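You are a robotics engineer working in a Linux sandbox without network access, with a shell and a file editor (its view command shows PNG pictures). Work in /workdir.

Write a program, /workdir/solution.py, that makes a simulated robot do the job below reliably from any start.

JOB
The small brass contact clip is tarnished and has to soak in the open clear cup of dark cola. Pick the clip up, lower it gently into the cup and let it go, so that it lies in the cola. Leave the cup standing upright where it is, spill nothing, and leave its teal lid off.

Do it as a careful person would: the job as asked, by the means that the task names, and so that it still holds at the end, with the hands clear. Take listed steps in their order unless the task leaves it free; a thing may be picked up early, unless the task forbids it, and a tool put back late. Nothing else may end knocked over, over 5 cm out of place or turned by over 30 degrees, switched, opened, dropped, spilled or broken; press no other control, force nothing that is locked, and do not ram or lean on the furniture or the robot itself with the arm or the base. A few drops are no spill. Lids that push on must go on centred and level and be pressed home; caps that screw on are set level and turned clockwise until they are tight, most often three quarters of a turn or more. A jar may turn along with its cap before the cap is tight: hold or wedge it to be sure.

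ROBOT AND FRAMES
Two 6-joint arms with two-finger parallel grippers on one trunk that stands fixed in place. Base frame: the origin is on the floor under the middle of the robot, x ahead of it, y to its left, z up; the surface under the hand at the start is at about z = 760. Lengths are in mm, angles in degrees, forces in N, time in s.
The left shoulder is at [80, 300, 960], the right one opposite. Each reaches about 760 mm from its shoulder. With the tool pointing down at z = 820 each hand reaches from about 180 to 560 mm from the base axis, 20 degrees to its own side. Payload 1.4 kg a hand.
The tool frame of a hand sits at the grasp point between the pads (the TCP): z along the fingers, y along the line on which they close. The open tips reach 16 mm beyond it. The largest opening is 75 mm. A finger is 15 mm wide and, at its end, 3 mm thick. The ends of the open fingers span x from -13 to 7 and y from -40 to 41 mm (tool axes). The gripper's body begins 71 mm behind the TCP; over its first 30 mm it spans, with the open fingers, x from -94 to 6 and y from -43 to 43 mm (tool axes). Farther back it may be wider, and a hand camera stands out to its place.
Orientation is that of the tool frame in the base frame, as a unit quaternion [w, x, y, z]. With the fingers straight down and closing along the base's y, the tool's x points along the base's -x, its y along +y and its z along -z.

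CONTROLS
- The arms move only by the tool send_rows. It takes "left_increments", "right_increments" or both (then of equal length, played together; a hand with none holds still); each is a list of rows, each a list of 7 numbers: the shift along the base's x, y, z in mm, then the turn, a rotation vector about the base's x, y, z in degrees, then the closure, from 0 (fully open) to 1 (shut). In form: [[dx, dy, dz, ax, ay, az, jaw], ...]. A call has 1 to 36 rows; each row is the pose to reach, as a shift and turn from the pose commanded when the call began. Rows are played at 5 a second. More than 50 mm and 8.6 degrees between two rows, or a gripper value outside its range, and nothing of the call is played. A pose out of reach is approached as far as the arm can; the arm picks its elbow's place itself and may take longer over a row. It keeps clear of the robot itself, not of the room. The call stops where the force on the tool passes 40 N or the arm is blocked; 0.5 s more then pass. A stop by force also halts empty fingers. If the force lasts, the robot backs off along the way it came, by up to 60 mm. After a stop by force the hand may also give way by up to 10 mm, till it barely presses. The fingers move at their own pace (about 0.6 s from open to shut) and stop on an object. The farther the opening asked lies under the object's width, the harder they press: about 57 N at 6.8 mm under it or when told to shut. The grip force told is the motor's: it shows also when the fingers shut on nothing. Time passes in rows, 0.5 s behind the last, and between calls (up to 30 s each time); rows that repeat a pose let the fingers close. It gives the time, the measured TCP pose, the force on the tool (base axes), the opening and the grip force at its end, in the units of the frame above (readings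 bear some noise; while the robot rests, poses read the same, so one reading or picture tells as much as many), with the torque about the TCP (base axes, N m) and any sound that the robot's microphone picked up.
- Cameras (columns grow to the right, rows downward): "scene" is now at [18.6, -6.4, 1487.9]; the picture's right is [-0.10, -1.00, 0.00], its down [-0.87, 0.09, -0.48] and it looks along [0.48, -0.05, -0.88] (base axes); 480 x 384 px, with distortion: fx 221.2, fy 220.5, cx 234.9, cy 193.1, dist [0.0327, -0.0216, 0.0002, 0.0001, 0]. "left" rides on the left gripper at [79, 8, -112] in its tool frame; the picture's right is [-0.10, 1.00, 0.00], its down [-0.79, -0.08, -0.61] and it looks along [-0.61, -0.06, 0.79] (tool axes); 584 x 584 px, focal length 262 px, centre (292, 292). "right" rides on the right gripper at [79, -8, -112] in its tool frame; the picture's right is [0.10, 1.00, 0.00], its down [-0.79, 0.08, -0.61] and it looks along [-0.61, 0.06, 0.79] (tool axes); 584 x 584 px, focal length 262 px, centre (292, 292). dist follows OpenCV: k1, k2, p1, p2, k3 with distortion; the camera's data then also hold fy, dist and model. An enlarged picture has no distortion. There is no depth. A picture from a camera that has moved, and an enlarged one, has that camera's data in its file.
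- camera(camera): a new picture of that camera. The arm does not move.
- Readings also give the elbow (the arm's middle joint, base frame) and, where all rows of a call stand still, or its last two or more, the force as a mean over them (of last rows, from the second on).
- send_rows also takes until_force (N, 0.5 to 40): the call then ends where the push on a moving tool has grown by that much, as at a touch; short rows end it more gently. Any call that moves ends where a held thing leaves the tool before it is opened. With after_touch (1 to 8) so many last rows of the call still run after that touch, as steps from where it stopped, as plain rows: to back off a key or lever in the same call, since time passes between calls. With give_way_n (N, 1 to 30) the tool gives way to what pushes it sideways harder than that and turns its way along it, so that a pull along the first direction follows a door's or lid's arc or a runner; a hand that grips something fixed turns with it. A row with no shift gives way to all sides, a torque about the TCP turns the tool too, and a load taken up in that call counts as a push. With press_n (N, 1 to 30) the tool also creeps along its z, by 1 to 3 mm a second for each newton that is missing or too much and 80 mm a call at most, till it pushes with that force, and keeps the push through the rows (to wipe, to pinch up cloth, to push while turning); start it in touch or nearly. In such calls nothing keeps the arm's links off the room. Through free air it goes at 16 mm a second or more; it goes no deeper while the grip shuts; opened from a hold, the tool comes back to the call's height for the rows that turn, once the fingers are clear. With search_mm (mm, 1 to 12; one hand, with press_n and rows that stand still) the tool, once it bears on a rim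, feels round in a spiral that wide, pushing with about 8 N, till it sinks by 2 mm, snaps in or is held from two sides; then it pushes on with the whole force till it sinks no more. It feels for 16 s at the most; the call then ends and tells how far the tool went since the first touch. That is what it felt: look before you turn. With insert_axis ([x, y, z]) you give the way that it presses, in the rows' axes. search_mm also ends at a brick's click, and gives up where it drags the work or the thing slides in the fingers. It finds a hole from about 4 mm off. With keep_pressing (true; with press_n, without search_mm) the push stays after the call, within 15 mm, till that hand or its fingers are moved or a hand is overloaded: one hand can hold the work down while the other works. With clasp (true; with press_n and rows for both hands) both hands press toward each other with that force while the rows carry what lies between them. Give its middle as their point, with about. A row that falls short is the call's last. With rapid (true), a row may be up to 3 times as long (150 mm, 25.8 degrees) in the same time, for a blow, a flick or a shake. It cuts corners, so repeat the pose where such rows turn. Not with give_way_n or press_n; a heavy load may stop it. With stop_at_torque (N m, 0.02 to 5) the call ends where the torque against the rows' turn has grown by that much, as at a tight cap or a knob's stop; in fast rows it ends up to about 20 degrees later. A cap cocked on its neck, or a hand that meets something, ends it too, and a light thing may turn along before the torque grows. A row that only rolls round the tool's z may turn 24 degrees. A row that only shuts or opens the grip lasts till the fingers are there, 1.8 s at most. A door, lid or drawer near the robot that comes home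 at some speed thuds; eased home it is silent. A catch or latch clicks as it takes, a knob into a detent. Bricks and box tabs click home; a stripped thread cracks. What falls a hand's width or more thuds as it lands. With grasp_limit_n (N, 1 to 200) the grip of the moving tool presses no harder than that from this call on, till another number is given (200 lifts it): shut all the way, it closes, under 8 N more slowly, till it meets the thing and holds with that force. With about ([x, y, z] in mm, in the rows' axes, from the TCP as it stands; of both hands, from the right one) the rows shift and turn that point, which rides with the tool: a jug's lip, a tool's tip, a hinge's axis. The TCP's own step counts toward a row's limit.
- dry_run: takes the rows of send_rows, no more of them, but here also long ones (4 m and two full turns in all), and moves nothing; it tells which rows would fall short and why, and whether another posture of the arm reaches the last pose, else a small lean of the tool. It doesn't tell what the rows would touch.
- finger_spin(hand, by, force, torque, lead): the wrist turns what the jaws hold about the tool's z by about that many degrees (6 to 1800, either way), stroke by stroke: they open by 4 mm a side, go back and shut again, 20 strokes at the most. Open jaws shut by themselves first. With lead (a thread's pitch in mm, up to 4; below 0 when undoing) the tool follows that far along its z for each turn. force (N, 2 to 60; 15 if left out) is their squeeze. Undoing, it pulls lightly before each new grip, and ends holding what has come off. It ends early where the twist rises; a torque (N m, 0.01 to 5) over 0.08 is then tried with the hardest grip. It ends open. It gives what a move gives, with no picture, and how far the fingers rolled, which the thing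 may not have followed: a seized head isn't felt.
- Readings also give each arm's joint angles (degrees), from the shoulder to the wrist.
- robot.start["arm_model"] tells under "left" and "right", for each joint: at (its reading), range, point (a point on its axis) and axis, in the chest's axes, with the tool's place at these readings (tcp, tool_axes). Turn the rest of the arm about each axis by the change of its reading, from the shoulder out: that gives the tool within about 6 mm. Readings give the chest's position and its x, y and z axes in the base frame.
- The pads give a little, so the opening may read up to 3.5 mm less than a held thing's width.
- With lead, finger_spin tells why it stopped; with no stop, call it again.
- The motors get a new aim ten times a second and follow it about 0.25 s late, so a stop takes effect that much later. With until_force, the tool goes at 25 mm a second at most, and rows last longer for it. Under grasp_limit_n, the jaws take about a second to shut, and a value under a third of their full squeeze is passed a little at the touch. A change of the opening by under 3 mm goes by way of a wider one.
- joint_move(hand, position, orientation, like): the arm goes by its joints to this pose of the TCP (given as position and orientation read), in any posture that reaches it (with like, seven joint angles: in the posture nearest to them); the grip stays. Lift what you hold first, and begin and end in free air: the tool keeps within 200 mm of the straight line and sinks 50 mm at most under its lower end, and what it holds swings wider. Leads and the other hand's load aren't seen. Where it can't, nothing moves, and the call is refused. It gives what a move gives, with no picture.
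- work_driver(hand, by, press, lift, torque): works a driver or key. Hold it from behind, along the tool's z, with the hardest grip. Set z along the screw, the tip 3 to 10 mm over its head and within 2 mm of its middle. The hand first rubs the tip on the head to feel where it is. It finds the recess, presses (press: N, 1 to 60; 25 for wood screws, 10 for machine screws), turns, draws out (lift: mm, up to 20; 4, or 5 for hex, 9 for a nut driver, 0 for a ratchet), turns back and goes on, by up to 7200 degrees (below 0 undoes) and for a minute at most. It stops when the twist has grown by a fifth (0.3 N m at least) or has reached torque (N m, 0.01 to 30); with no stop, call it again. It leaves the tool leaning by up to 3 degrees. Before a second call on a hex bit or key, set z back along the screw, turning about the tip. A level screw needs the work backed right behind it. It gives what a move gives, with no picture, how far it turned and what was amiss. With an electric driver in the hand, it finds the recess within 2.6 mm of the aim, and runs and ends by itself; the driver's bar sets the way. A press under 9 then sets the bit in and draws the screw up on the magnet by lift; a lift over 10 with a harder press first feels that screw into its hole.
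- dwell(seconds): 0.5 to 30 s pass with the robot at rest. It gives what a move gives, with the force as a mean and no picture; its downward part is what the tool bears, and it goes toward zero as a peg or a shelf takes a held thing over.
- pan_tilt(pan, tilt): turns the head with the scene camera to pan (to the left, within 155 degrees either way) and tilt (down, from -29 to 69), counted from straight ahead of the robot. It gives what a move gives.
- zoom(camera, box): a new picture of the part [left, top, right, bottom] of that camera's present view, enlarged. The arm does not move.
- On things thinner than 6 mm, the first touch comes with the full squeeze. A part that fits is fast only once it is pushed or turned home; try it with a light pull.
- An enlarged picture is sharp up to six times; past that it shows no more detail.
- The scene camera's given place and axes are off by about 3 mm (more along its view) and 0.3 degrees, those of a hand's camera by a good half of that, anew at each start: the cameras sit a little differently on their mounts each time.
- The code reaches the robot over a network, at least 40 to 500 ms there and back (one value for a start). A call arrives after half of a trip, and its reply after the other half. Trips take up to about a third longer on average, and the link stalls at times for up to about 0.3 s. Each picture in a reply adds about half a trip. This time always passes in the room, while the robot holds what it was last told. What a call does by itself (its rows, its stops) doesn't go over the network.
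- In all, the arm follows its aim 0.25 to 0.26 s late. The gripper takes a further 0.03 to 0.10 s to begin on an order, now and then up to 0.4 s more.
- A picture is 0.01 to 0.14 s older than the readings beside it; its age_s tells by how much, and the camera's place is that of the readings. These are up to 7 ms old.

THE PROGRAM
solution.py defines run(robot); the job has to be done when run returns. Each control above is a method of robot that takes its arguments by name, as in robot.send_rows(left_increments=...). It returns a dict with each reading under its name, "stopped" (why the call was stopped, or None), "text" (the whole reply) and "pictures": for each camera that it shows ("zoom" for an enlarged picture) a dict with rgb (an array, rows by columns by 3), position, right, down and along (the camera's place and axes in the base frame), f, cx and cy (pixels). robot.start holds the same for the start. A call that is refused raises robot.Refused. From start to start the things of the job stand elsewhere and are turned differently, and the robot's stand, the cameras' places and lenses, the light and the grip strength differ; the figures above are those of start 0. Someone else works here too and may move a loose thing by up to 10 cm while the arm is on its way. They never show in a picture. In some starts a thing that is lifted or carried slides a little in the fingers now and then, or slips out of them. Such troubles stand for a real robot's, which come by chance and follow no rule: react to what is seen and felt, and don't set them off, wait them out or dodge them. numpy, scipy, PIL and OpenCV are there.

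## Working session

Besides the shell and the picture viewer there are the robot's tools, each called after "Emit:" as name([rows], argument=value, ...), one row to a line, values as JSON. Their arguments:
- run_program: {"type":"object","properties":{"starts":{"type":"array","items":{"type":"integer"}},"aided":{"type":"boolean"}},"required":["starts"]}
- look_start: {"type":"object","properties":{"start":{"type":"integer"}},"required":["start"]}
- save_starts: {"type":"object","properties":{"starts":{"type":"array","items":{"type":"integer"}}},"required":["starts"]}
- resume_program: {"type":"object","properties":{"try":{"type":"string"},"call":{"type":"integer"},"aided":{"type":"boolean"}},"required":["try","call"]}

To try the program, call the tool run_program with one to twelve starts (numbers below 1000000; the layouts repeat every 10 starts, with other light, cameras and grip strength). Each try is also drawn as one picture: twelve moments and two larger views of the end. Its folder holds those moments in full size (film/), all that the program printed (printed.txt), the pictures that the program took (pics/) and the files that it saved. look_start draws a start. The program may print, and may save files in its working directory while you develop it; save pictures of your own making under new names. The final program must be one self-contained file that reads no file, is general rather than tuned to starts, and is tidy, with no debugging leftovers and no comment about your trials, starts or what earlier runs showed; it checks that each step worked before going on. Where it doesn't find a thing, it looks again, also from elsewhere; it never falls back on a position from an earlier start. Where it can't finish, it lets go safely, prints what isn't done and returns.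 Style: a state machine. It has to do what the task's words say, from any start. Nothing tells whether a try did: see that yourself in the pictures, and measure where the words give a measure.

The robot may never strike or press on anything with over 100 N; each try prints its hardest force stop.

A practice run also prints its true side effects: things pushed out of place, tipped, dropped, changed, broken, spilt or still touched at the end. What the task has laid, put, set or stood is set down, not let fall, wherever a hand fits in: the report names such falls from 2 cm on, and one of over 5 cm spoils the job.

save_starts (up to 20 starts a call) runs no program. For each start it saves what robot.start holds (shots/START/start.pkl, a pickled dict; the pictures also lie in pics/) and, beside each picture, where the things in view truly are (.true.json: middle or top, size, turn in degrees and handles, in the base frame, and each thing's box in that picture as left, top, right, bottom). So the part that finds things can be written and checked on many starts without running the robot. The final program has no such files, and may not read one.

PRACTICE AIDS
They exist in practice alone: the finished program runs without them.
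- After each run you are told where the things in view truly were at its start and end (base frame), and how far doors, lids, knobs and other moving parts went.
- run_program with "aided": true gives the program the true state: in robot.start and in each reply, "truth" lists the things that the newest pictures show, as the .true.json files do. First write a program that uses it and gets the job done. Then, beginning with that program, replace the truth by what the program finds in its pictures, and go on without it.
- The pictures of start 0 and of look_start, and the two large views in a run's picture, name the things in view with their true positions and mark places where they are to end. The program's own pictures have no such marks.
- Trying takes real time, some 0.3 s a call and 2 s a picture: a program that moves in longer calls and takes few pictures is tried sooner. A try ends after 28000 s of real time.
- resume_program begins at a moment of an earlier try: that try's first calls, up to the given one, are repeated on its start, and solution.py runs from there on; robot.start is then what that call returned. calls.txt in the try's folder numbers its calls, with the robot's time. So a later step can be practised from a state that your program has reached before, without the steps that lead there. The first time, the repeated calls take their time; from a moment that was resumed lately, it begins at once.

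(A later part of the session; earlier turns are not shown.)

```bash
cd /workdir && cat src/d_job.py
```

```text
# ------------------------------------------------------------------------------------- the job

TRAVEL_Z = RIM_Z + 35
FAST, SLOW = 110.0, 35.0
GRIP_FORCE = 20.0
GRASP_OPENING = 28.0
AWKWARD = 8.0
DIP_TILT, DIP_OFFSET, DIP_DEPTH = 20.0, 4.0, 46.0


def cheapest(options, hardship):
    """The least sum of an option's cost and its hardship, and that option; (inf, None) if none will do."""
    best = np.inf, None
    for cost, option in sorted(options):
        if cost >= best[0]:
            break
        cost += hardship(option)
        if cost < best[0]:
            best = cost, option
    return best


class Trouble(Exception):
    """A step went wrong; the job goes on at the given state."""

    def __init__(self, reason, state):
        super().__init__(reason)
        self.state = state


class Job:
    """The state machine. Each state does one step, checks it and returns the next state."""

    MOST_VISITS = 10

    def __init__(self, robot):
        self.robot = robot
        self.arms = [Arm(robot, side) for side in ("left", "right")]
        self.map = TableMap()
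        self.scene = self.board = self.cup = self.clip = None
        self.grasp = self.held_width = None
        self.located = False
        self.trouble = "nothing is known"

    def run(self, state):
        visits = Counter()
        while state:
            visits[state] += 1
            if visits[state] > self.MOST_VISITS:
                self.trouble = f"the step '{state.__name__}' kept failing"
                state = self.give_up
            try:
                state = state()
            except Trouble as trouble:
                self.trouble, state = str(trouble), trouble.state
                print(f"{trouble}; next: {state.__name__}")

    # ---- seeing

    def enlarge(self, camera, view, point, times):
        box = view.box(view.project(point), times)
        close = View(self.robot.zoom(camera=camera, box=box)["pictures"]["zoom"])
        close.pose = view.pose * view.stated.inverse() * close.stated
        return close

    def scene_tiles(self):
        """Enlarged pictures of the head camera that together show the table within reach."""
        self.scene = View(self.robot.camera(camera="scene")["pictures"]["scene"])
        return [self.enlarge("scene", self.scene, [470, y, TABLE_Z], 3) for y in (260, 0, -260)]

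    def look(self):
        """A picture of the hand's camera, placed on the map where it matches; this corrects the arm's pose."""
        arm = self.arm
        for _ in range(3):
            view = View(self.robot.camera(camera=arm.side)["pictures"][arm.side])
            before, arm.read = arm.read, view.stated * arm.stated_mount.inverse()
            if distance(before.p, arm.read.p) < 1.0:
                break
            arm.take(self.robot.dwell(seconds=0.5))
        guess = arm.pose * arm.mount
        self.located = False
        for nod, wide in ((0, False), (0, True), (4, True), (-4, True)):
            pose = self.map.locate(view, Pose(guess.p, guess.R @ rot([nod, 0, 0])), wide)
            if pose and distance(pose.p, view.stated.p) < 35 and np.linalg.norm(pose.turn_to(view.stated)) < 12:
                arm.learn(pose * arm.mount.inverse())
                self.located = True
                break
        view.pose = arm.pose * arm.mount
        return view

    def watch_clip(self, closely):
        """Looks at the clip with the hand's camera. Gives how far it lies from where it was thought to be."""
        view = self.look()
        clip = find_clip(view, self.board, self.clip.place)
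        if closely or clip is None or distance(clip.place, self.clip.place) > 5:
            place = (clip or self.clip).place
            clip = find_clip(self.enlarge(self.arm.side, view, place, 4), self.board, place) or clip
        if clip is None:
            raise Trouble("The clip is not where it was", self.search)
        sight = (clip.place - view.pose.p) / distance(clip.place, view.pose.p)
        shift = clip.place - self.clip.place
        if -sight[2] < 0.45 and np.linalg.norm(np.cross(shift, sight)) < 3:
            # So flat a view tells where the clip lies sideways, but not how far off.
            level = sight * (1, 1, 0) / np.hypot(*sight[:2])
            clip.place = clip.place - level * (shift @ level)
        moved, self.clip = distance(clip.place, self.clip.place), clip
        return moved

    def watch_cup(self, view):
        """Finds the cup in a hand picture. Gives how far it stands from where it was thought to be."""
        cup = find_cup(view, self.board, self.cup)
        if cup is None:
            return None
        moved, self.cup = distance(cup, self.cup), cup
        return moved

    def brass_in_fingers(self, view):
        """The area, in square mm, of brass between the fingertips; it may be paled by the cup's wall."""
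        pads = self.arm.pose.outward(PADS)
        scale = view.scale_at(pads)
        red, blue = view.colours()
        pixels = np.argwhere((red - blue > 0.22) & (blue < -0.2))[:, ::-1]
        return (np.linalg.norm(pixels - view.project(pads), axis=1) < 12 * scale).sum() / scale ** 2

    # ---- planning and moving

    def clearance(self, pose, opening):
        """The least gap between the hand and the cup, the lap table or, but for the fingers, the table."""
        points, radii = hand_balls(pose, opening)
        blocks = []
        if self.cup is not None:
            wall = np.interp(points[:, 2] + radii, (TABLE_Z, RIM_Z), (COLA_FOOT + 2, RIM_INSIDE + 2))
            blocks.append((np.linalg.norm(points[:, :2] - self.cup, axis=1) - wall, 0, RIM_Z))
        if self.board:
            beside = -self.board.depth(points)
            from_hinge = np.linalg.norm(points[:, None, :2] - self.board.hinges, axis=-1).min(1) - 40
            blocks += [(beside, BOARD_UNDER, BOARD_TOP), (beside + 85, BOARD_TOP, CLUTTER_TOP),
                       (np.maximum(from_hinge, beside + 15), 0, BOARD_TOP)]
        gap = (points[:, 2] - radii - TABLE_Z)[radii > 0].min()
        for beside, bottom, top in blocks:
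            past = np.maximum(points[:, 2] - top, bottom - points[:, 2])
            inside = np.minimum(np.maximum(beside, past), 0)
            gap = min(gap, (np.hypot(np.maximum(beside, 0), np.maximum(past, 0)) + inside - radii).min())
        return gap

    def clearance_along(self, poses, opening):
        return min(self.clearance(start.towards(end, share), opening)
                   for start, end in zip(poses, poses[1:]) for share in np.linspace(0, 1, 13))

    def grasp_pose(self, heading, tilt):
        """The pose with the pads at the clip's sides and the fingertips just over the table."""
        axes = attitude(heading, tilt)
        pose = Pose(self.clip.place - axes @ PADS, axes)
        return pose.shifted(UP * (TABLE_Z + 0.5 - pose.outward(finger_points(0))[:, 2].min()))

    def plan_grasp(self, arm):
        """The best heading and tilt for taking the clip, and its cost; the cost is infinite if none will do."""
        bearing = arm.bearing(self.clip.place)
        options = []
        for skew in (0, -10, 10, -20, 20, -32, 32, 45):
            for quarter in range(4):
                heading = bearing + (self.clip.yaw + 90 * quarter + skew - bearing + 180) % 360 - 180
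                for tilt in range(0, 51, 5) if abs(heading - bearing) < 110 else ():
                    cost = ((skew / 16) ** 2 + 0.15 * self.clip.width(heading) + ((tilt - DIP_TILT) / 18) ** 2
                            + ((heading - bearing) / 70) ** 2)
                    options.append((cost, (heading, tilt)))

        def hardship(option):
            pose = self.grasp_pose(*option)
            gap = self.clearance(pose, GRASP_OPENING)
            if gap < 2.5:
                return np.inf
            return (max(16 - gap, 0) / 6) ** 2 + max(arm.strain(pose), arm.strain(pose.shifted(55 * UP)))

        return cheapest(options, hardship)

    def rake_poses(self, side, skew, slope, beyond):
        """A stroke that rakes the clip from under the lap table: before the edge, beside the clip, at the end.

        The open hand lies on its side, so that its lower finger reaches under the edge, skewed from
        the way straight in and so far beyond the clip. That finger's flat front then sweeps outward.
        """
        heading = self.board.inward(self.clip.place) + side * skew
        axes = attitude(heading, 90 - slope) @ rot([0, 0, 90 * side])
        corner = self.clip.place - 15 * axes[:, 0] + beyond * ahead(heading)
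        beside = Pose(corner - axes @ (FRONT, -side * FULL_OPENING / 2, TIP[2]), axes)
        beside = at_height(beside, FULL_OPENING, TABLE_Z)
        back = max(self.board.depth(corner) + 12, 10) / np.cos(np.radians(skew))
        stroke = min(10 + (self.board.depth(self.clip.place) + 35) / np.sin(np.radians(skew + 20)), 110)
        return beside.shifted(-back * ahead(heading)), beside, beside.shifted(stroke * ahead(heading + 110 * side))

    def plan_rake(self):
        """The best stroke's side, skew, slope and reach beyond the clip, or None."""
        if not self.board or self.board.depth(self.clip.place) < -20:
            return None
        options = [(((skew - 45) / 35) ** 2 + ((slope - 25) / 15) ** 2 + ((11 - beyond) / 4) ** 2,
                    (side, skew, slope, beyond))
                   for side in (-1, 1) for skew in range(0, 61, 15) for slope in (21, 25, 32, 40) for beyond in (11, 7, 3)]

        def hardship(option):
            poses = self.rake_poses(*option)
            gap = self.clearance_along(poses, FULL_OPENING) if self.clearance(poses[1], FULL_OPENING) > 1 else 0
            return (max(6 - gap, 0) / 3) ** 2 + max(map(self.arm.strain, poses)) if gap > 1 else np.inf

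        return cheapest(options, hardship)[1]

    def peek_poses(self, point):
        """Low poses before the lap table's edge near a point, from which the hand's camera sees under it."""
        heading = self.board.inward(point)
        front = point - (self.board.depth(point) + 40) * ahead(heading) + 45 * UP
        poses = [tip_at(front + aside * ahead(heading + 90), attitude(heading, 45)) for aside in (0, 70, -70)]
        return [pose for pose in poses if self.clearance(pose, self.arm.width) > 12 and self.arm.strain(pose) < 4]

    def dip_pose(self, arm, depth):
        """The pose with the fingers centred in the cup's mouth and their tips so deep under its rim."""
        heading = arm.bearing(self.cup) + 10
        point = np.array([*self.cup, RIM_Z - depth]) + DIP_OFFSET * ahead(heading)
        return tip_at(point, attitude(heading, DIP_TILT))

    def step(self, goal, speed):
        """One straight move; a stop on the way or an empty grip ends the present step."""
        stopped = self.arm.move(goal, speed)
        if self.held_width and self.arm.width < 0.5 * self.held_width:
            self.held_width = None
            raise Trouble("The clip slipped out of the fingers", self.search)
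        if stopped:
            raise Trouble(f"The arm stopped ({stopped})", self.carry if self.held_width else self.search)

    def raised(self, pose, more=0):
        """The pose lifted above everything, and drawn in where the arm is too short for that."""
        high = at_height(pose, self.arm.width, TRAVEL_Z + more)
        high = high if high.p[2] > pose.p[2] else pose
        inward = -ahead(self.arm.bearing(pose.p))
        return min((high.shifted(back * inward) for back in (0, 15, 30, 50)),
                   key=lambda near: self.arm.strain(near) + distance(near.p, high.p) / 20)

    def rise(self):
        high = self.raised(self.arm.pose)
        if high.p[2] > self.arm.pose.p[2] + 8:
            self.step(high, FAST)

    def travel(self, goal):
        """Goes to a pose: straight where the way is clear, else over the top."""
        start, opening = self.arm.pose, self.arm.width
        enough = min(18, self.clearance(start, opening) - 1, self.clearance(goal, opening) - 1)
        ways = [[start, goal]] + [[start, self.raised(start, more), self.raised(goal, more), goal] for more in (0, 40)]
        way = next((way for way in ways if self.clearance_along(way, opening) > enough), ways[-1])
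        for pose in way[1:]:
            if distance(pose.p, self.arm.pose.p) > 8 or pose is goal:
                self.step(pose, FAST)

    # ---- the states

    def survey(self):
        """Maps the table and finds the lap table, the cup and the clip with the head camera."""
        self.robot.pan_tilt(pan=0, tilt=57)
        self.robot.dwell(seconds=0.5)
        tiles = self.scene_tiles()
        for tile in tiles:
            self.map.add(tile)
        self.board = find_board([self.scene] + tiles)
        return self.choose_arm if self.spot(tiles) else self.search

    def spot(self, tiles):
        """Looks for the cup and the clip in the head camera's tiles, and again closely. Tells if both are there."""
        self.clip = None
        cup = next((cup for cup in (find_cup(tile, self.board) for tile in tiles) if cup is not None), None)
        if cup is not None:
            close = self.enlarge("scene", self.scene, [*cup, COLA_Z], 5)
            self.map.add(close)
            closer = find_cup(close, self.board, cup)
            self.cup = cup if closer is None else closer
        for clip in filter(None, (find_clip(tile, self.board) for tile in tiles)):
            close = self.enlarge("scene", self.scene, clip.place, 5)
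            self.map.add(close)
            self.clip = find_clip(close, self.board, clip.place)
            if self.clip:
                break
        return self.cup is not None and self.clip is not None

    def search(self):
        """Looks for what is missing: from where the hand is, with the head, then from other places."""
        last = self.clip and self.clip.place
        self.rise()
        self.clip = self.clip and find_clip(self.look(), self.board, last)
        if self.clip and self.cup is not None:
            return self.choose_arm
        self.travel(self.raised(self.arm.home))
        if self.spot(self.scene_tiles()):
            return self.choose_arm
        for pose in self.peek_poses(last) if self.board and last is not None else ():
            self.travel(self.raised(pose))
            self.look()
            self.travel(pose)
            self.clip = find_clip(self.look(), self.board)
            if self.clip:
                return self.choose_arm
        for self.arm in self.arms:
            outward = np.sign(self.arm.home.p[1])
            for x, y, heading in ((420, 200, -10), (560, 260, -20), (470, 60, -35), (330, 0, -50)):
                self.travel(tip_at([x, outward * y, TRAVEL_Z + 30], attitude(outward * heading, 40)))
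                view = self.look()
                self.clip = self.clip or find_clip(view, self.board)
                self.cup = find_cup(view, self.board) if self.cup is None else self.cup
                if self.clip and self.cup is not None:
                    return self.choose_arm
            self.travel(self.raised(self.arm.home))
        self.trouble = f"the {'cup' if self.clip else 'clip'} is not to be seen"
        return self.give_up

    def choose_arm(self):
        """Takes the arm that reaches both the clip and the cup best."""
        def cost(arm):
            return (self.plan_grasp(arm)[0] + arm.strain(self.dip_pose(arm, DIP_DEPTH))
                    + distance(arm.tip, self.clip.place) / 100)

        arm = min(self.arms, key=cost)
        if arm is not self.arm:
            self.travel(self.raised(self.arm.home))
            self.arm = arm
        return self.approach

    def approach(self):
        """Brings the open hand high over the clip and looks at it from there."""
        cost, self.grasp = self.plan_grasp(self.arm)
        if self.grasp is None or (cost > AWKWARD and self.plan_rake()):
            return self.rake
        self.arm.jaw = 1 - GRASP_OPENING / FULL_OPENING
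        self.travel(self.raised(self.grasp_pose(*self.grasp)))
        moved = self.watch_clip(closely=True)
        if not self.located:
            raise Trouble("The hand's picture does not match the table", self.search)
        return self.approach if moved > 25 else self.close_in

    def rake(self):
        """Rakes a clip that lies under the lap table's edge out into the open."""
        self.trouble = "the hand cannot reach the clip"
        stroke = self.plan_rake()
        if stroke is None:
            return self.give_up
        self.rise()
        self.arm.open_to(FULL_OPENING)
        self.travel(self.raised(self.rake_poses(*stroke)[0]))
        self.look()
        for height in (25, 3):
            self.step(self.rake_poses(*stroke)[0].shifted(height * UP), 2 * SLOW)
            if self.watch_clip(closely=False) > 10 or not self.located:
                self.rise()
                return self.approach
        _, beside, end = self.rake_poses(*stroke)
        for _ in range(3):
            self.step(beside, SLOW)
            self.look()
            if distance(self.arm.pose.p, beside.p) < 2.5:
                break
        self.step(end, SLOW)
        self.step(end.shifted(-8 * end.R[:, 0] - 25 * end.R[:, 2]), SLOW)
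        self.clip.place = self.clip.place + end.p - beside.p
        self.watch_clip(closely=True)
        self.rise()
        return self.approach

    def close_in(self):
        """Comes down to just over the clip, following it by eye."""
        cost, self.grasp = self.plan_grasp(self.arm)
        if self.grasp is None or (cost > AWKWARD and self.plan_rake()):
            return self.rake
        height = 55
        for _ in range(6):
            self.travel(self.grasp_pose(*self.grasp).shifted(height * UP))
            if self.watch_clip(closely=False) > 6:
                return self.close_in
            miss = (self.grasp_pose(*self.grasp).p - self.arm.pose.p)[:2]
            if height < 30 and self.located and np.linalg.norm(miss) < 3:
                return self.straddle
            height = 20
        return self.approach

    def straddle(self):
        """Sets the fingertips down on both sides of the clip."""
        for _ in range(5):
            self.step(self.grasp_pose(*self.grasp), SLOW)
            if self.watch_clip(closely=False) > 6:
                self.step(self.arm.pose.shifted(25 * UP), SLOW)
                return self.close_in
            miss = (self.grasp_pose(*self.grasp).outward(PADS) - self.arm.pose.outward(PADS)) @ rot([0, 0, self.grasp[0]])
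            if (abs(miss) < (2.2, 2.5, 1.2)).all():
                break
        return self.grip

    def grip(self):
        """Closes the fingers and lifts a little; the opening and the picture must both show the clip."""
        arm = self.arm
        arm.open_to(0, grasp_limit_n=GRIP_FORCE)
        if 4 < arm.width < 19:
            self.held_width = arm.width
            self.step(arm.pose.shifted(15 * UP), SLOW)
            if self.brass_in_fingers(self.look()) > 15:
                return self.carry
            self.step(self.grasp_pose(*self.grasp), SLOW)
            self.held_width = None
        arm.open_to(GRASP_OPENING)
        self.step(arm.pose.shifted(25 * UP), SLOW)
        raise Trouble("The fingers missed the clip", self.close_in)

    def carry(self):
        """Brings the clip over the cup and looks at the cup from there."""
        self.rise()
        for _ in range(3):
            self.travel(self.dip_pose(self.arm, RIM_Z - TRAVEL_Z))
            moved = self.watch_cup(self.look())
            if moved is None:
                self.spot(self.scene_tiles())
            elif moved < 25 and self.located:
                return self.lower
        return self.carry

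    def lower(self):
        """Lowers the clip into the cup in steps, centring the fingers anew at each."""
        arm = self.arm
        depths = [-12, 14, 36, DIP_DEPTH]
        for _ in range(12):
            self.step(self.dip_pose(arm, depths[0]), SLOW)
            moved = self.watch_cup(self.look())
            if (moved is None and depths[0] < 0) or (moved or 0) > 6:
                raise Trouble("The cup is not where it was", self.carry)
            miss = self.dip_pose(arm, depths[0]).outward(TIP) - arm.tip
            if len(depths) == 1:
                if miss[2] > -2.5:
                    return self.release
            elif np.linalg.norm(miss[:2]) < np.interp(depths[0], [14, 36], [5, 2]):
                depths.pop(0)
        return self.release if RIM_Z - arm.tip[2] > DIP_DEPTH - 6 else self.carry

    def release(self):
        """Opens the fingers just enough, and wider while the clip still shows between them."""
        width, self.held_width = self.held_width, None
        for more in (6, 10, 14):
            self.arm.open_to(width + more)
            if self.brass_in_fingers(self.look()) < 8:
                break
        return self.withdraw

    def withdraw(self):
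        """Draws the fingers out of the cup and takes the hand away."""
        self.step(self.dip_pose(self.arm, 25), SLOW)
        self.step(self.dip_pose(self.arm, RIM_Z - TRAVEL_Z), 2 * SLOW)
        self.travel(self.raised(self.arm.home))
        return self.check

    def check(self):
        """The cup must stand where it stood, and the clip must lie nowhere on the table."""
        before, self.cup = self.cup, None
        if self.spot(self.scene_tiles()):
            raise Trouble("The clip lies on the table", self.choose_arm)
        if self.cup is None or distance(self.cup, before) > 10:
            print("The clip was let go in the cup, but the cup is not seen where it stood.")
        else:
            print("Done: the clip was let go in the cola and the cup stands where it stood.")
        return None

    def give_up(self):
        """Sets a held clip down where it was taken, takes the hand away and tells what is left undone."""
        print(f"Not done: the clip is not in the cola, for {self.trouble}.")
        try:
            if self.held_width:
                self.rise()
                self.travel(self.grasp_pose(*self.grasp).shifted(20 * UP))
                self.look()
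                self.step(self.grasp_pose(*self.grasp), SLOW)
                self.held_width = None
                self.arm.open_to(GRASP_OPENING)
            self.rise()
            self.travel(self.raised(self.arm.home))
        except Trouble as trouble:
            print(f"{trouble}; the hand stays where it is.")
        return None


def run(robot):
    job = Job(robot)
    job.run(job.survey)
```

```bash
cd /workdir && cat src/a_base.py src/b_things.py
```

```text
"""Picks up the brass contact clip and lowers it into the cup of cola.

The arm's readings are too coarse for this job, so the hand is guided by its camera: the head
camera maps the table's pattern, and each hand picture is matched to that map to learn where the
fingers truly are. Lengths are in mm, angles in degrees, places in the base frame.
"""
from collections import Counter

import cv2
import numpy as np
from scipy.optimize import least_squares
from scipy.spatial.transform import Rotation

TABLE_Z = 760.0
UP = np.array([0.0, 0.0, 1.0])


# ------------------------------------------------------------------------------------ geometry

def rot(vector):
    """Rotation matrix of a rotation vector."""
    return cv2.Rodrigues(np.radians(np.asarray(vector, float)))[0]


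def rotvec(matrix):
    """Rotation vector of a rotation matrix."""
    return Rotation.from_matrix(matrix).as_rotvec(degrees=True)


def distance(a, b):
    return float(np.linalg.norm(np.subtract(a, b)))


def ahead(heading):
    """The level unit vector at this heading."""
    return rot([0, 0, heading])[:, 0]


def circle(centre, radius, z, count=72):
    angle = np.linspace(0, 2 * np.pi, count, endpoint=False)
    return np.column_stack([centre[0] + radius * np.cos(angle), centre[1] + radius * np.sin(angle),
                            np.full(count, z)])


def hull_of(points):
    return cv2.convexHull(np.asarray(points, np.float32))[:, 0]


def enclosed(polygon, points):
    """Depth of each point within a convex polygon; below zero outside."""
    sides = np.roll(polygon, -1, axis=0) - polygon
    lengths = np.linalg.norm(sides, axis=1)
    corners, normals = polygon[lengths > 0.2], sides[lengths > 0.2, ::-1] * (1, -1) / lengths[lengths > 0.2, None]
    normals *= np.sign(((polygon.mean(0) - corners) * normals).sum(1, keepdims=True))
    return (np.asarray(points) @ normals.T - (corners * normals).sum(1)).min(-1)


def level_grid(corner, shape, step, z=TABLE_Z):
    """Points of a level plane; rows run along the base's x, columns along its y."""
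    x, y = np.meshgrid(corner[0] + step * np.arange(shape[0]), corner[1] + step * np.arange(shape[1]),
                       indexing="ij")
    return np.dstack([x, y, np.full(shape, z)])


class Pose:
    """A frame: p is its origin, the columns of R are its axes."""

    def __init__(self, p, R):
        self.p, self.R = np.array(p, float), np.array(R, float)

    def __mul__(self, other):
        return Pose(self.p + self.R @ other.p, self.R @ other.R)

    def inverse(self):
        return Pose(-self.R.T @ self.p, self.R.T)

    def outward(self, points):
        return np.asarray(points, float) @ self.R.T + self.p

    def inward(self, points):
        return (np.asarray(points, float) - self.p) @ self.R

    def shifted(self, by):
        return Pose(self.p + by, self.R)

    def turn_to(self, other):
        return rotvec(other.R @ self.R.T)

    def towards(self, other, share):
        return Pose(self.p + share * (other.p - self.p), rot(share * self.turn_to(other)) @ self.R)


# ------------------------------------------------------------------------------------ pictures

class View:
    """A picture with its camera. Pixels are array indices (column, row)."""

    def __init__(self, picture):
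        self.rgb = np.ascontiguousarray(picture["rgb"])
        axes = np.column_stack([picture[key] for key in ("right", "down", "along")])
        self.pose = self.stated = Pose(picture["position"], Rotation.from_matrix(axes).as_matrix())
        self.focal = np.array([picture["f"], picture.get("fy", picture["f"])], float)
        self.centre = np.array([picture["cx"], picture["cy"]], float) - 0.5
        self.radial = np.array(picture.get("dist", [0, 0])[:2], float)
        self.size = np.array(self.rgb.shape[1::-1])

    def _stretch(self, xy):
        square = np.minimum((xy * xy).sum(-1, keepdims=True), 2.0)
        return 1 + self.radial[0] * square + self.radial[1] * square ** 2

    def project(self, points, pose=None):
        local = (pose or self.pose).inward(points)
        xy = local[..., :2] / np.maximum(local[..., 2:], 1e-3)
        return xy * self._stretch(xy) * self.focal + self.centre

    def rays(self, pixels):
        seen = (np.asarray(pixels, float) - self.centre) / self.focal
        xy = seen / self._stretch(seen / self._stretch(seen))
        return np.concatenate([xy, np.ones_like(xy[..., :1])], -1) @ self.pose.R.T

    def on_plane(self, pixels, z):
        rays = self.rays(pixels)
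        return self.pose.p + rays * (z - self.pose.p[2]) / np.minimum(rays[..., 2:], -1e-3)

    def scale_at(self, point):
        """Pixels to the millimetre."""
        return self.focal[0] / max(self.pose.inward(point)[2], 1.0)

    def holds(self, pixels, margin=0):
        return ((pixels >= margin) & (pixels <= self.size - 1 - margin)).all(-1)

    def box(self, pixel, times):
        """The part round a pixel that, enlarged so many times, fills a picture."""
        half = self.size / (2 * times)
        middle = np.clip(pixel, half, self.size - half)
        return [float(value) for value in (*(middle - half), *(middle + half))]

    def colours(self):
        """Logarithms of red to green and of blue to green, less the camera's colour cast."""
        red, green, blue = np.log(cv2.GaussianBlur(self.rgb.astype(np.float32), (0, 0), 0.7) + 8).transpose(2, 0, 1)
        table = red - green < -0.15
        cast = np.median((red - blue)[table]) / 2 if table.any() else 0.0
        return red - green - cast, blue - green + cast


def sample(image, pixels):
    pixels = np.clip(pixels, -10, 1e4).astype(np.float32)
    return cv2.remap(image, pixels[..., 0], pixels[..., 1], cv2.INTER_LINEAR, borderMode=cv2.BORDER_REPLICATE)


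def ramp(image, low, high):
    return np.clip((image.astype(np.float32) - low) / (high - low), 0, 1).astype(np.float32)


def blobs(mask, gap):
    """The pixels of each patch of a mask; parts up to gap pixels apart count as one."""
    joined = cv2.dilate(mask.astype(np.uint8), np.ones((gap + 1, gap + 1), np.uint8))
    labels = cv2.connectedComponents(joined)[1][mask]
    pixels = np.argwhere(mask)[:, ::-1].astype(float)
    return [pixels[labels == label] for label in np.unique(labels)]


def normals_of(pixels, inside):
    """Unit normals of a line of pixels, pointing away from a pixel inside."""
    along = np.gradient(pixels, axis=0)
    normals = along[:, ::-1] * (1, -1) / (np.linalg.norm(along, axis=1, keepdims=True) + 1e-9)
    return normals * np.sign(((pixels - inside) * normals).sum())


def edge_offsets(view, image, pixels, normals, reach):
    """How far along each normal the image rises most, and by how much it rises there."""
    steps = np.arange(-reach - 1.5, reach + 1.6, 0.5)
    profile = sample(image, pixels[:, None] + normals[:, None] * steps[:, None])
    rise = profile[:, 4:] - profile[:, :-4]
    best = rise[:, 1:-1].argmax(1) + 1
    rows, near = np.arange(len(best)), np.arange(-3, 4)
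    weight = np.maximum(rise[rows[:, None], np.clip(best[:, None] + near, 0, rise.shape[1] - 1)], 1e-4) ** 2
    offset = steps[best + 2] + 0.5 * (weight * near).sum(1) / weight.sum(1)
    return offset, rise[rows, best] * view.holds(pixels, reach)


def fit_outline(view, outline, start, reaches, stiffness):
    """Moves a model's outline onto the picture's edges.

    outline(x) gives a list of (image, pixels, normals); each image rises from 0 to 1 across its edge.
    Gives the fitted x and the share of the outline that lies on an edge.
    """
    def measure(parts, reach):
        return (np.concatenate(column) for column in zip(*(edge_offsets(view, *part, reach) for part in parts)))

    def joined(parts, column):
        return np.concatenate([part[column] for part in parts])

    x = np.array(start, float)
    for reach in reaches:
        parts = outline(x)
        offset, rise = measure(parts, reach)
        slopes = np.column_stack([((joined(outline(x + 0.05 * unit), 1) - joined(parts, 1))
                                   * joined(parts, 2)).sum(1) / 0.05 for unit in np.eye(len(x))])
        weight = np.clip(rise / 0.3, 0, 1)
        x = x + least_squares(lambda d: np.r_[weight * (slopes @ d - offset), stiffness * (x + d - start)],
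                              np.zeros(len(x)), loss="cauchy", f_scale=0.2 * reach).x
    offset, rise = measure(outline(x), reaches[-1] + 1)
    return x, np.mean((abs(offset) < 0.9 * reaches[-1]) & (rise > 0.15))


# ----------------------------------------------------------------------------------- the table

def pattern(grey):
    """Local contrast of a top view, free of light and shade."""
    log = np.log(grey.astype(np.float32) + 12)
    return cv2.GaussianBlur(log, (0, 0), 0.8) - cv2.GaussianBlur(log, (0, 0), 6)


def peak(three):
    """Offset of the top of the parabola through three equally spaced values."""
    return 0.5 * (three[0] - three[2]) / min(three[0] - 2 * three[1] + three[2], -1e-6)


class TableMap:
    """The table top from above, at 1 mm a pixel, put together from enlarged scene pictures."""

    CORNER, SHAPE = np.array([100.0, -650.0]), (900, 1300)

    def __init__(self):
        self.grey = np.full(self.SHAPE, 128, np.uint8)
        self.detail = np.zeros(self.SHAPE)
        self.pattern = pattern(self.grey)

    def add(self, view):
        pixels = view.project(level_grid(self.CORNER, self.SHAPE, 1.0))
        better = view.holds(pixels, 2) & (self.detail <= view.focal[0])
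        self.grey[better] = sample(view.rgb[..., 1], pixels)[better]
        self.detail[better] = view.focal[0]
        self.pattern = pattern(self.grey)

    def _matches(self, view, pose, search):
        """Pairs of table points and pixels that show the same patch of the pattern."""
        half, reach = 13, 260
        origin = np.round(pose.p[:2] - reach - self.CORNER).astype(int)
        grid = level_grid(self.CORNER + origin, (2 * reach, 2 * reach), 1.0)
        pixels = view.project(grid, pose)
        top = pattern(sample(view.rgb[..., 1], pixels))
        steep = (pose.p[2] - TABLE_Z) / np.linalg.norm(grid - pose.p, axis=-1) > 0.3
        usable = (view.holds(pixels, 2) & steep).astype(np.uint8)
        usable = cv2.erode(usable, np.ones((2 * half + 1,) * 2), borderValue=0)
        corners = cv2.goodFeaturesToTrack(top, 400, 0.015, 8, mask=usable, blockSize=11)
        points, seen = [], []
        for col, row in [] if corners is None else corners.reshape(-1, 2).astype(int):
            low = origin + (row, col) - half - search
            high = low + 2 * (half + search) + 1
            if (low < 0).any() or (high > self.SHAPE).any():
                continue
            patch = top[row - half:row + half + 1, col - half:col + half + 1]
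            score = cv2.matchTemplate(self.pattern[low[0]:high[0], low[1]:high[1]], patch, cv2.TM_CCOEFF_NORMED)
            i, j = np.unravel_index(score.argmax(), score.shape)
            if score[i, j] > 0.55 and 0 < min(i, j) and max(i, j) < 2 * search:
                shift = np.array([i + peak(score[i - 1:i + 2, j]), j + peak(score[i, j - 1:j + 2])]) - search
                points.append(grid[row, col] + [*shift, 0])
                seen.append(pixels[row, col])
        return np.array(points), np.array(seen)

    def locate(self, view, pose, wide):
        """The pose near the given one at which a hand camera's picture agrees with the map, or None."""
        lens = np.array([[view.focal[0], 0, view.centre[0]], [0, view.focal[1], view.centre[1]], [0, 0, 1]])
        for search, tolerance, needed in ((40 if wide else 16, 4.0, 8), (8, 2.0, 16), (3, 1.2, 24)):
            points, seen = self._matches(view, pose, search)
            if len(points) < needed:
                return None
            found, _, _, agree = cv2.solvePnPRansac(points, seen, lens, None, iterationsCount=3000, confidence=0.9999,
                                                    reprojectionError=tolerance, flags=cv2.SOLVEPNP_AP3P)
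            if not found or len(agree) < needed:
                return None
            points, seen = points[agree.ravel()], seen[agree.ravel()]

            def moved(x, start=pose):
                return Pose(start.p + x[:3], rot(x[3:]) @ start.R)

            fit = least_squares(lambda x: (view.project(points, moved(x)) - seen).ravel(), np.zeros(6),
                                loss="soft_l1", f_scale=0.5)
            pose = moved(fit.x)
            self.dbg = (len(agree), np.sqrt(np.diag(np.linalg.inv(fit.jac.T @ fit.jac))) * .4)  #DBG
        return pose


# ------------------------------------------------------------------------------- the lap table

BOARD_UNDER, BOARD_TOP, CLUTTER_TOP = TABLE_Z + 25, TABLE_Z + 36, TABLE_Z + 70


class Board:
    """The pink lap table, whose top overhangs the table: its outline and the hinges under its corners."""

    def __init__(self, outline):
        self.outline = outline
        corners = cv2.boxPoints(cv2.minAreaRect(outline))
        sides = [np.roll(corners, way, axis=0) - corners for way in (-1, 1)]
        self.hinges = corners + sum(48 * side / np.linalg.norm(side, axis=1, keepdims=True) for side in sides)

    def depth(self, points):
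        """How far points lie in from its edge; below zero outside."""
        return enclosed(self.outline, np.asarray(points)[..., :2])

    def inward(self, point):
        """The heading that leads in from the edge nearest to a point."""
        ring = circle((0, 0), 25, 0)
        return np.degrees(np.arctan2(*(self.depth(point + ring) @ ring)[1::-1]))

    def hides(self, view, pixel):
        """Whether a pixel shows the lap table or what lies on it."""
        return any(view.pose.p[2] > z and self.depth(view.on_plane(pixel, z)) > -2 for z in (BOARD_TOP, CLUTTER_TOP))


def find_board(views):
    """The lap table, or None. Later views overrule earlier ones."""
    corner, shape, step = np.array([100.0, -900.0]), (700, 900), 2.0
    masks = []
    for view in views:
        red, blue = view.colours()
        masks.append(((red > 0.12) & (blue > 0.04) & (view.rgb[..., 0] > 70)).astype(np.float32))
    outlines = []
    for z in (BOARD_UNDER, BOARD_TOP):
        pink = np.zeros(shape, np.uint8)
        for view, mask in zip(views, masks):
            pixels = view.project(level_grid(corner, shape, step, z))
            pink = np.where(view.holds(pixels), sample(mask, pixels) > 0.5, pink)
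        cells = max(blobs(cv2.morphologyEx(pink, cv2.MORPH_OPEN, np.ones((3, 3))) > 0, 30), key=len, default=[])
        if len(cells) < 500:
            return None
        outlines.append(hull_of(corner + step * cells[:, ::-1]))
    return Board(cv2.intersectConvexConvex(*outlines)[1][:, 0])


# ------------------------------------------------------------------------------------ the clip

CLIP_HULL = np.array([(side * x, y, z) for side in (-1, 1) for x, y, z in (
    (5.4, 7.1, 0), (5.4, 7.1, 4.3), (5.4, -7.2, 0), (4.9, -7.2, 6), (4.9, 1.5, 6), (1.9, -5.8, 11.1), (1.9, 0.2, 11.1))])
CLIP_Z = TABLE_Z + 5


def brass_patches(view):
    """The pixels of each yellowish patch that has a core of true brass colour."""
    red, blue = view.colours()
    core = (red > 0.02) & (blue < -0.5)
    gap = round(4.5 * view.focal[0] / max(view.pose.p[2] - TABLE_Z, 110))
    patches = blobs((red - blue > 0.4) & (red > -0.17) & (blue < -0.3), gap)
    return [pixels for pixels in patches if core[tuple(pixels[:, ::-1].astype(int).T)].mean() > 0.15]


class Clip:
    """The clip on the table: its middle, the heading of its faces and its corners about the middle."""

    def __init__(self, view, pixels):
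        fan = circle((0, 0), 1.0, 0, 24)[:, :2]
        seen = (pixels @ fan.T).max(0)
        place = view.on_plane((pixels.min(0) + pixels.max(0)) / 2, CLIP_Z)
        rests = [(self._laid(tumble, yaw), yaw, handicap) for yaw in range(0, 360, 4) for tumble, handicap in (
            ((0, 0, 0), 0.0), ((0, 90, 0), 0.15), ((0, -90, 0), 0.15), ((90, 0, 0), 0.15), ((180, 0, 0), 0.15))]
        shapes = np.array([rest[0] for rest in rests])
        gaps = seen - (view.project(shapes + place) @ fan.T).max(1)
        shifts = gaps @ fan / 12
        gaps -= shifts @ fan.T
        misfit = (gaps.std(1) + 0.5 * abs(gaps.mean(1))) / view.scale_at(place)
        best = np.argmin(misfit + [rest[2] for rest in rests])
        self.corners, self.yaw, _ = rests[best]
        self.misfit = misfit[best]
        self.place = view.on_plane(view.project(place) + shifts[best], CLIP_Z)

    @staticmethod
    def _laid(tumble, yaw):
        corners = CLIP_HULL @ rot(tumble).T
        middle = (corners.min(0) + corners.max(0)) / 2
        return (corners - [*middle[:2], corners[:, 2].min() + CLIP_Z - TABLE_Z]) @ rot([0, 0, yaw]).T

    def width(self, heading):
        """Its width between jaws that face this heading."""
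        return np.ptp(self.corners @ ahead(heading + 90))


def find_clip(view, board, near=None):
    """The brass thing of the clip's size that lies on the green table, or None."""
    green = (view.colours()[0] < -0.05).astype(np.float32)
    found = []
    for pixels in brass_patches(view):
        middle = (pixels.min(0) + pixels.max(0)) / 2
        place = view.on_plane(middle, CLIP_Z)
        scale = view.scale_at(place)
        size = np.ptp(pixels, axis=0).max() / scale
        if not (7 < size < 28 and len(pixels) > 25 * scale ** 2 and np.hypot(*place[:2]) < 950):
            continue
        if near is not None and distance(place, near) > 200:
            continue
        if (board and board.hides(view, middle)) or not view.holds(pixels, 1).all():
            continue
        in_shade = board and board.depth(place) > -15
        if not in_shade and sample(green, view.project(circle(place, 24, TABLE_Z))[None]).mean() < 0.25:
            continue
        clip = Clip(view, pixels)
        if clip.misfit < 2.5:
            found.append((clip.misfit + (0 if near is None else distance(place, near) / 100), clip))
    return min(found, key=lambda entry: entry[0])[1] if found else None


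# ------------------------------------------------------------------------------------- the cup

RIM_Z, RIM_INSIDE = TABLE_Z + 88, 39.0
COLA_Z, COLA_TOP, COLA_FOOT = TABLE_Z + 30.5, 35.0, 32.5


def fit_cup(view, centre, reach):
    """Fits the cola's outline and the cup's near rim. Gives the cup's axis and the fit's quality."""
    scale = view.scale_at([*centre, COLA_Z])
    rings = (COLA_FOOT, TABLE_Z + 2), (COLA_TOP, COLA_Z), (RIM_INSIDE, RIM_Z)
    foot, top, rim = (view.project(circle(centre, *ring)) for ring in rings)
    hull = hull_of(np.vstack([foot, top]))
    if view.holds(hull).mean() < 0.7:
        return centre, 0.0
    probes = hull.min(0) + np.ptp(hull, axis=0) * np.mgrid[0:1:22j, 0:1:22j].reshape(2, -1).T
    probes = probes[enclosed(hull, probes) > 3 * scale]
    bright = view.rgb.max(2)
    shades, in_rim = sample(bright, probes[None])[0], enclosed(rim, probes) / scale
    if (in_rim < -3).sum() < 10:
        return centre, 0.0
    wall = max(np.median(shades[in_rim < -3]), 10)
    bare = (in_rim > 2).sum() > 8
    black = min(np.percentile(shades[in_rim > 2], 25), 0.7 * wall) if bare else 0.4 * wall
    outside = ramp(bright, 1.05 * wall, 1.5 * wall)
    walled = ramp(bright, 0.9 * black + 0.1 * wall, 0.1 * black + 0.9 * wall)
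    keeps = ((enclosed(hull, foot) < 0.3) & (enclosed(rim, foot) < 0) & (np.arange(len(foot)) % 2 == 0),
             enclosed(hull, top) < 0.3, enclosed(top, rim) > 3 * scale)

    def outline(x):
        parts = []
        for image, ring, keep in zip((outside, outside, walled), rings, keeps):
            pixels = view.project(circle(x, *ring))
            if keep.any():
                parts.append((image, pixels[keep], normals_of(pixels, pixels.mean(0))[keep]))
        return parts

    return fit_outline(view, outline, centre, [max(2.0, r * scale) for r in (reach, 3.0, 2.0, 1.6)], 0.01)


def find_cup(view, board, near=None):
    """The axis of the upright cup with the cola, or None. It tries near and the darkest round patches."""
    corner, shape, step = TableMap.CORNER, (280, 430), 3.0
    grid = level_grid(corner, shape, step, COLA_Z)
    pixels = view.project(grid)
    light = np.log(sample(view.rgb.max(2), pixels) + 25.0).astype(np.float32)
    radius = step * np.hypot(*np.mgrid[-15:16, -15:16])
    disc, ring = radius < COLA_TOP - 2, (radius > COLA_TOP + 2) & (radius < COLA_TOP + 10)
    score = cv2.filter2D(light, -1, ring / ring.sum() - disc / disc.sum())
    score *= view.holds(pixels, 5)
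    if near is not None:
        score *= np.linalg.norm(grid[..., :2] - near, axis=-1) < 160
    tops = np.argwhere((score == cv2.dilate(score, np.ones((15, 15)))) & (score > 0.2))
    tops = grid[tuple(tops[np.argsort(-score[tuple(tops.T)])].T)]
    tops = [top[:2] for top in tops if not (board and board.hides(view, view.project(top)))][:5]
    for guess in ([] if near is None else [near]) + tops:
        for _ in range(5):
            centre, quality = fit_cup(view, guess, 8.0)
            if distance(centre, guess) < 0.7 or quality < 0.1:
                break
            guess = centre
        find_cup.dbg.append((guess, centre, quality))  #DBG
        if quality > 0.58:
            return centre
    return None
find_cup.dbg = []  #DBG
```

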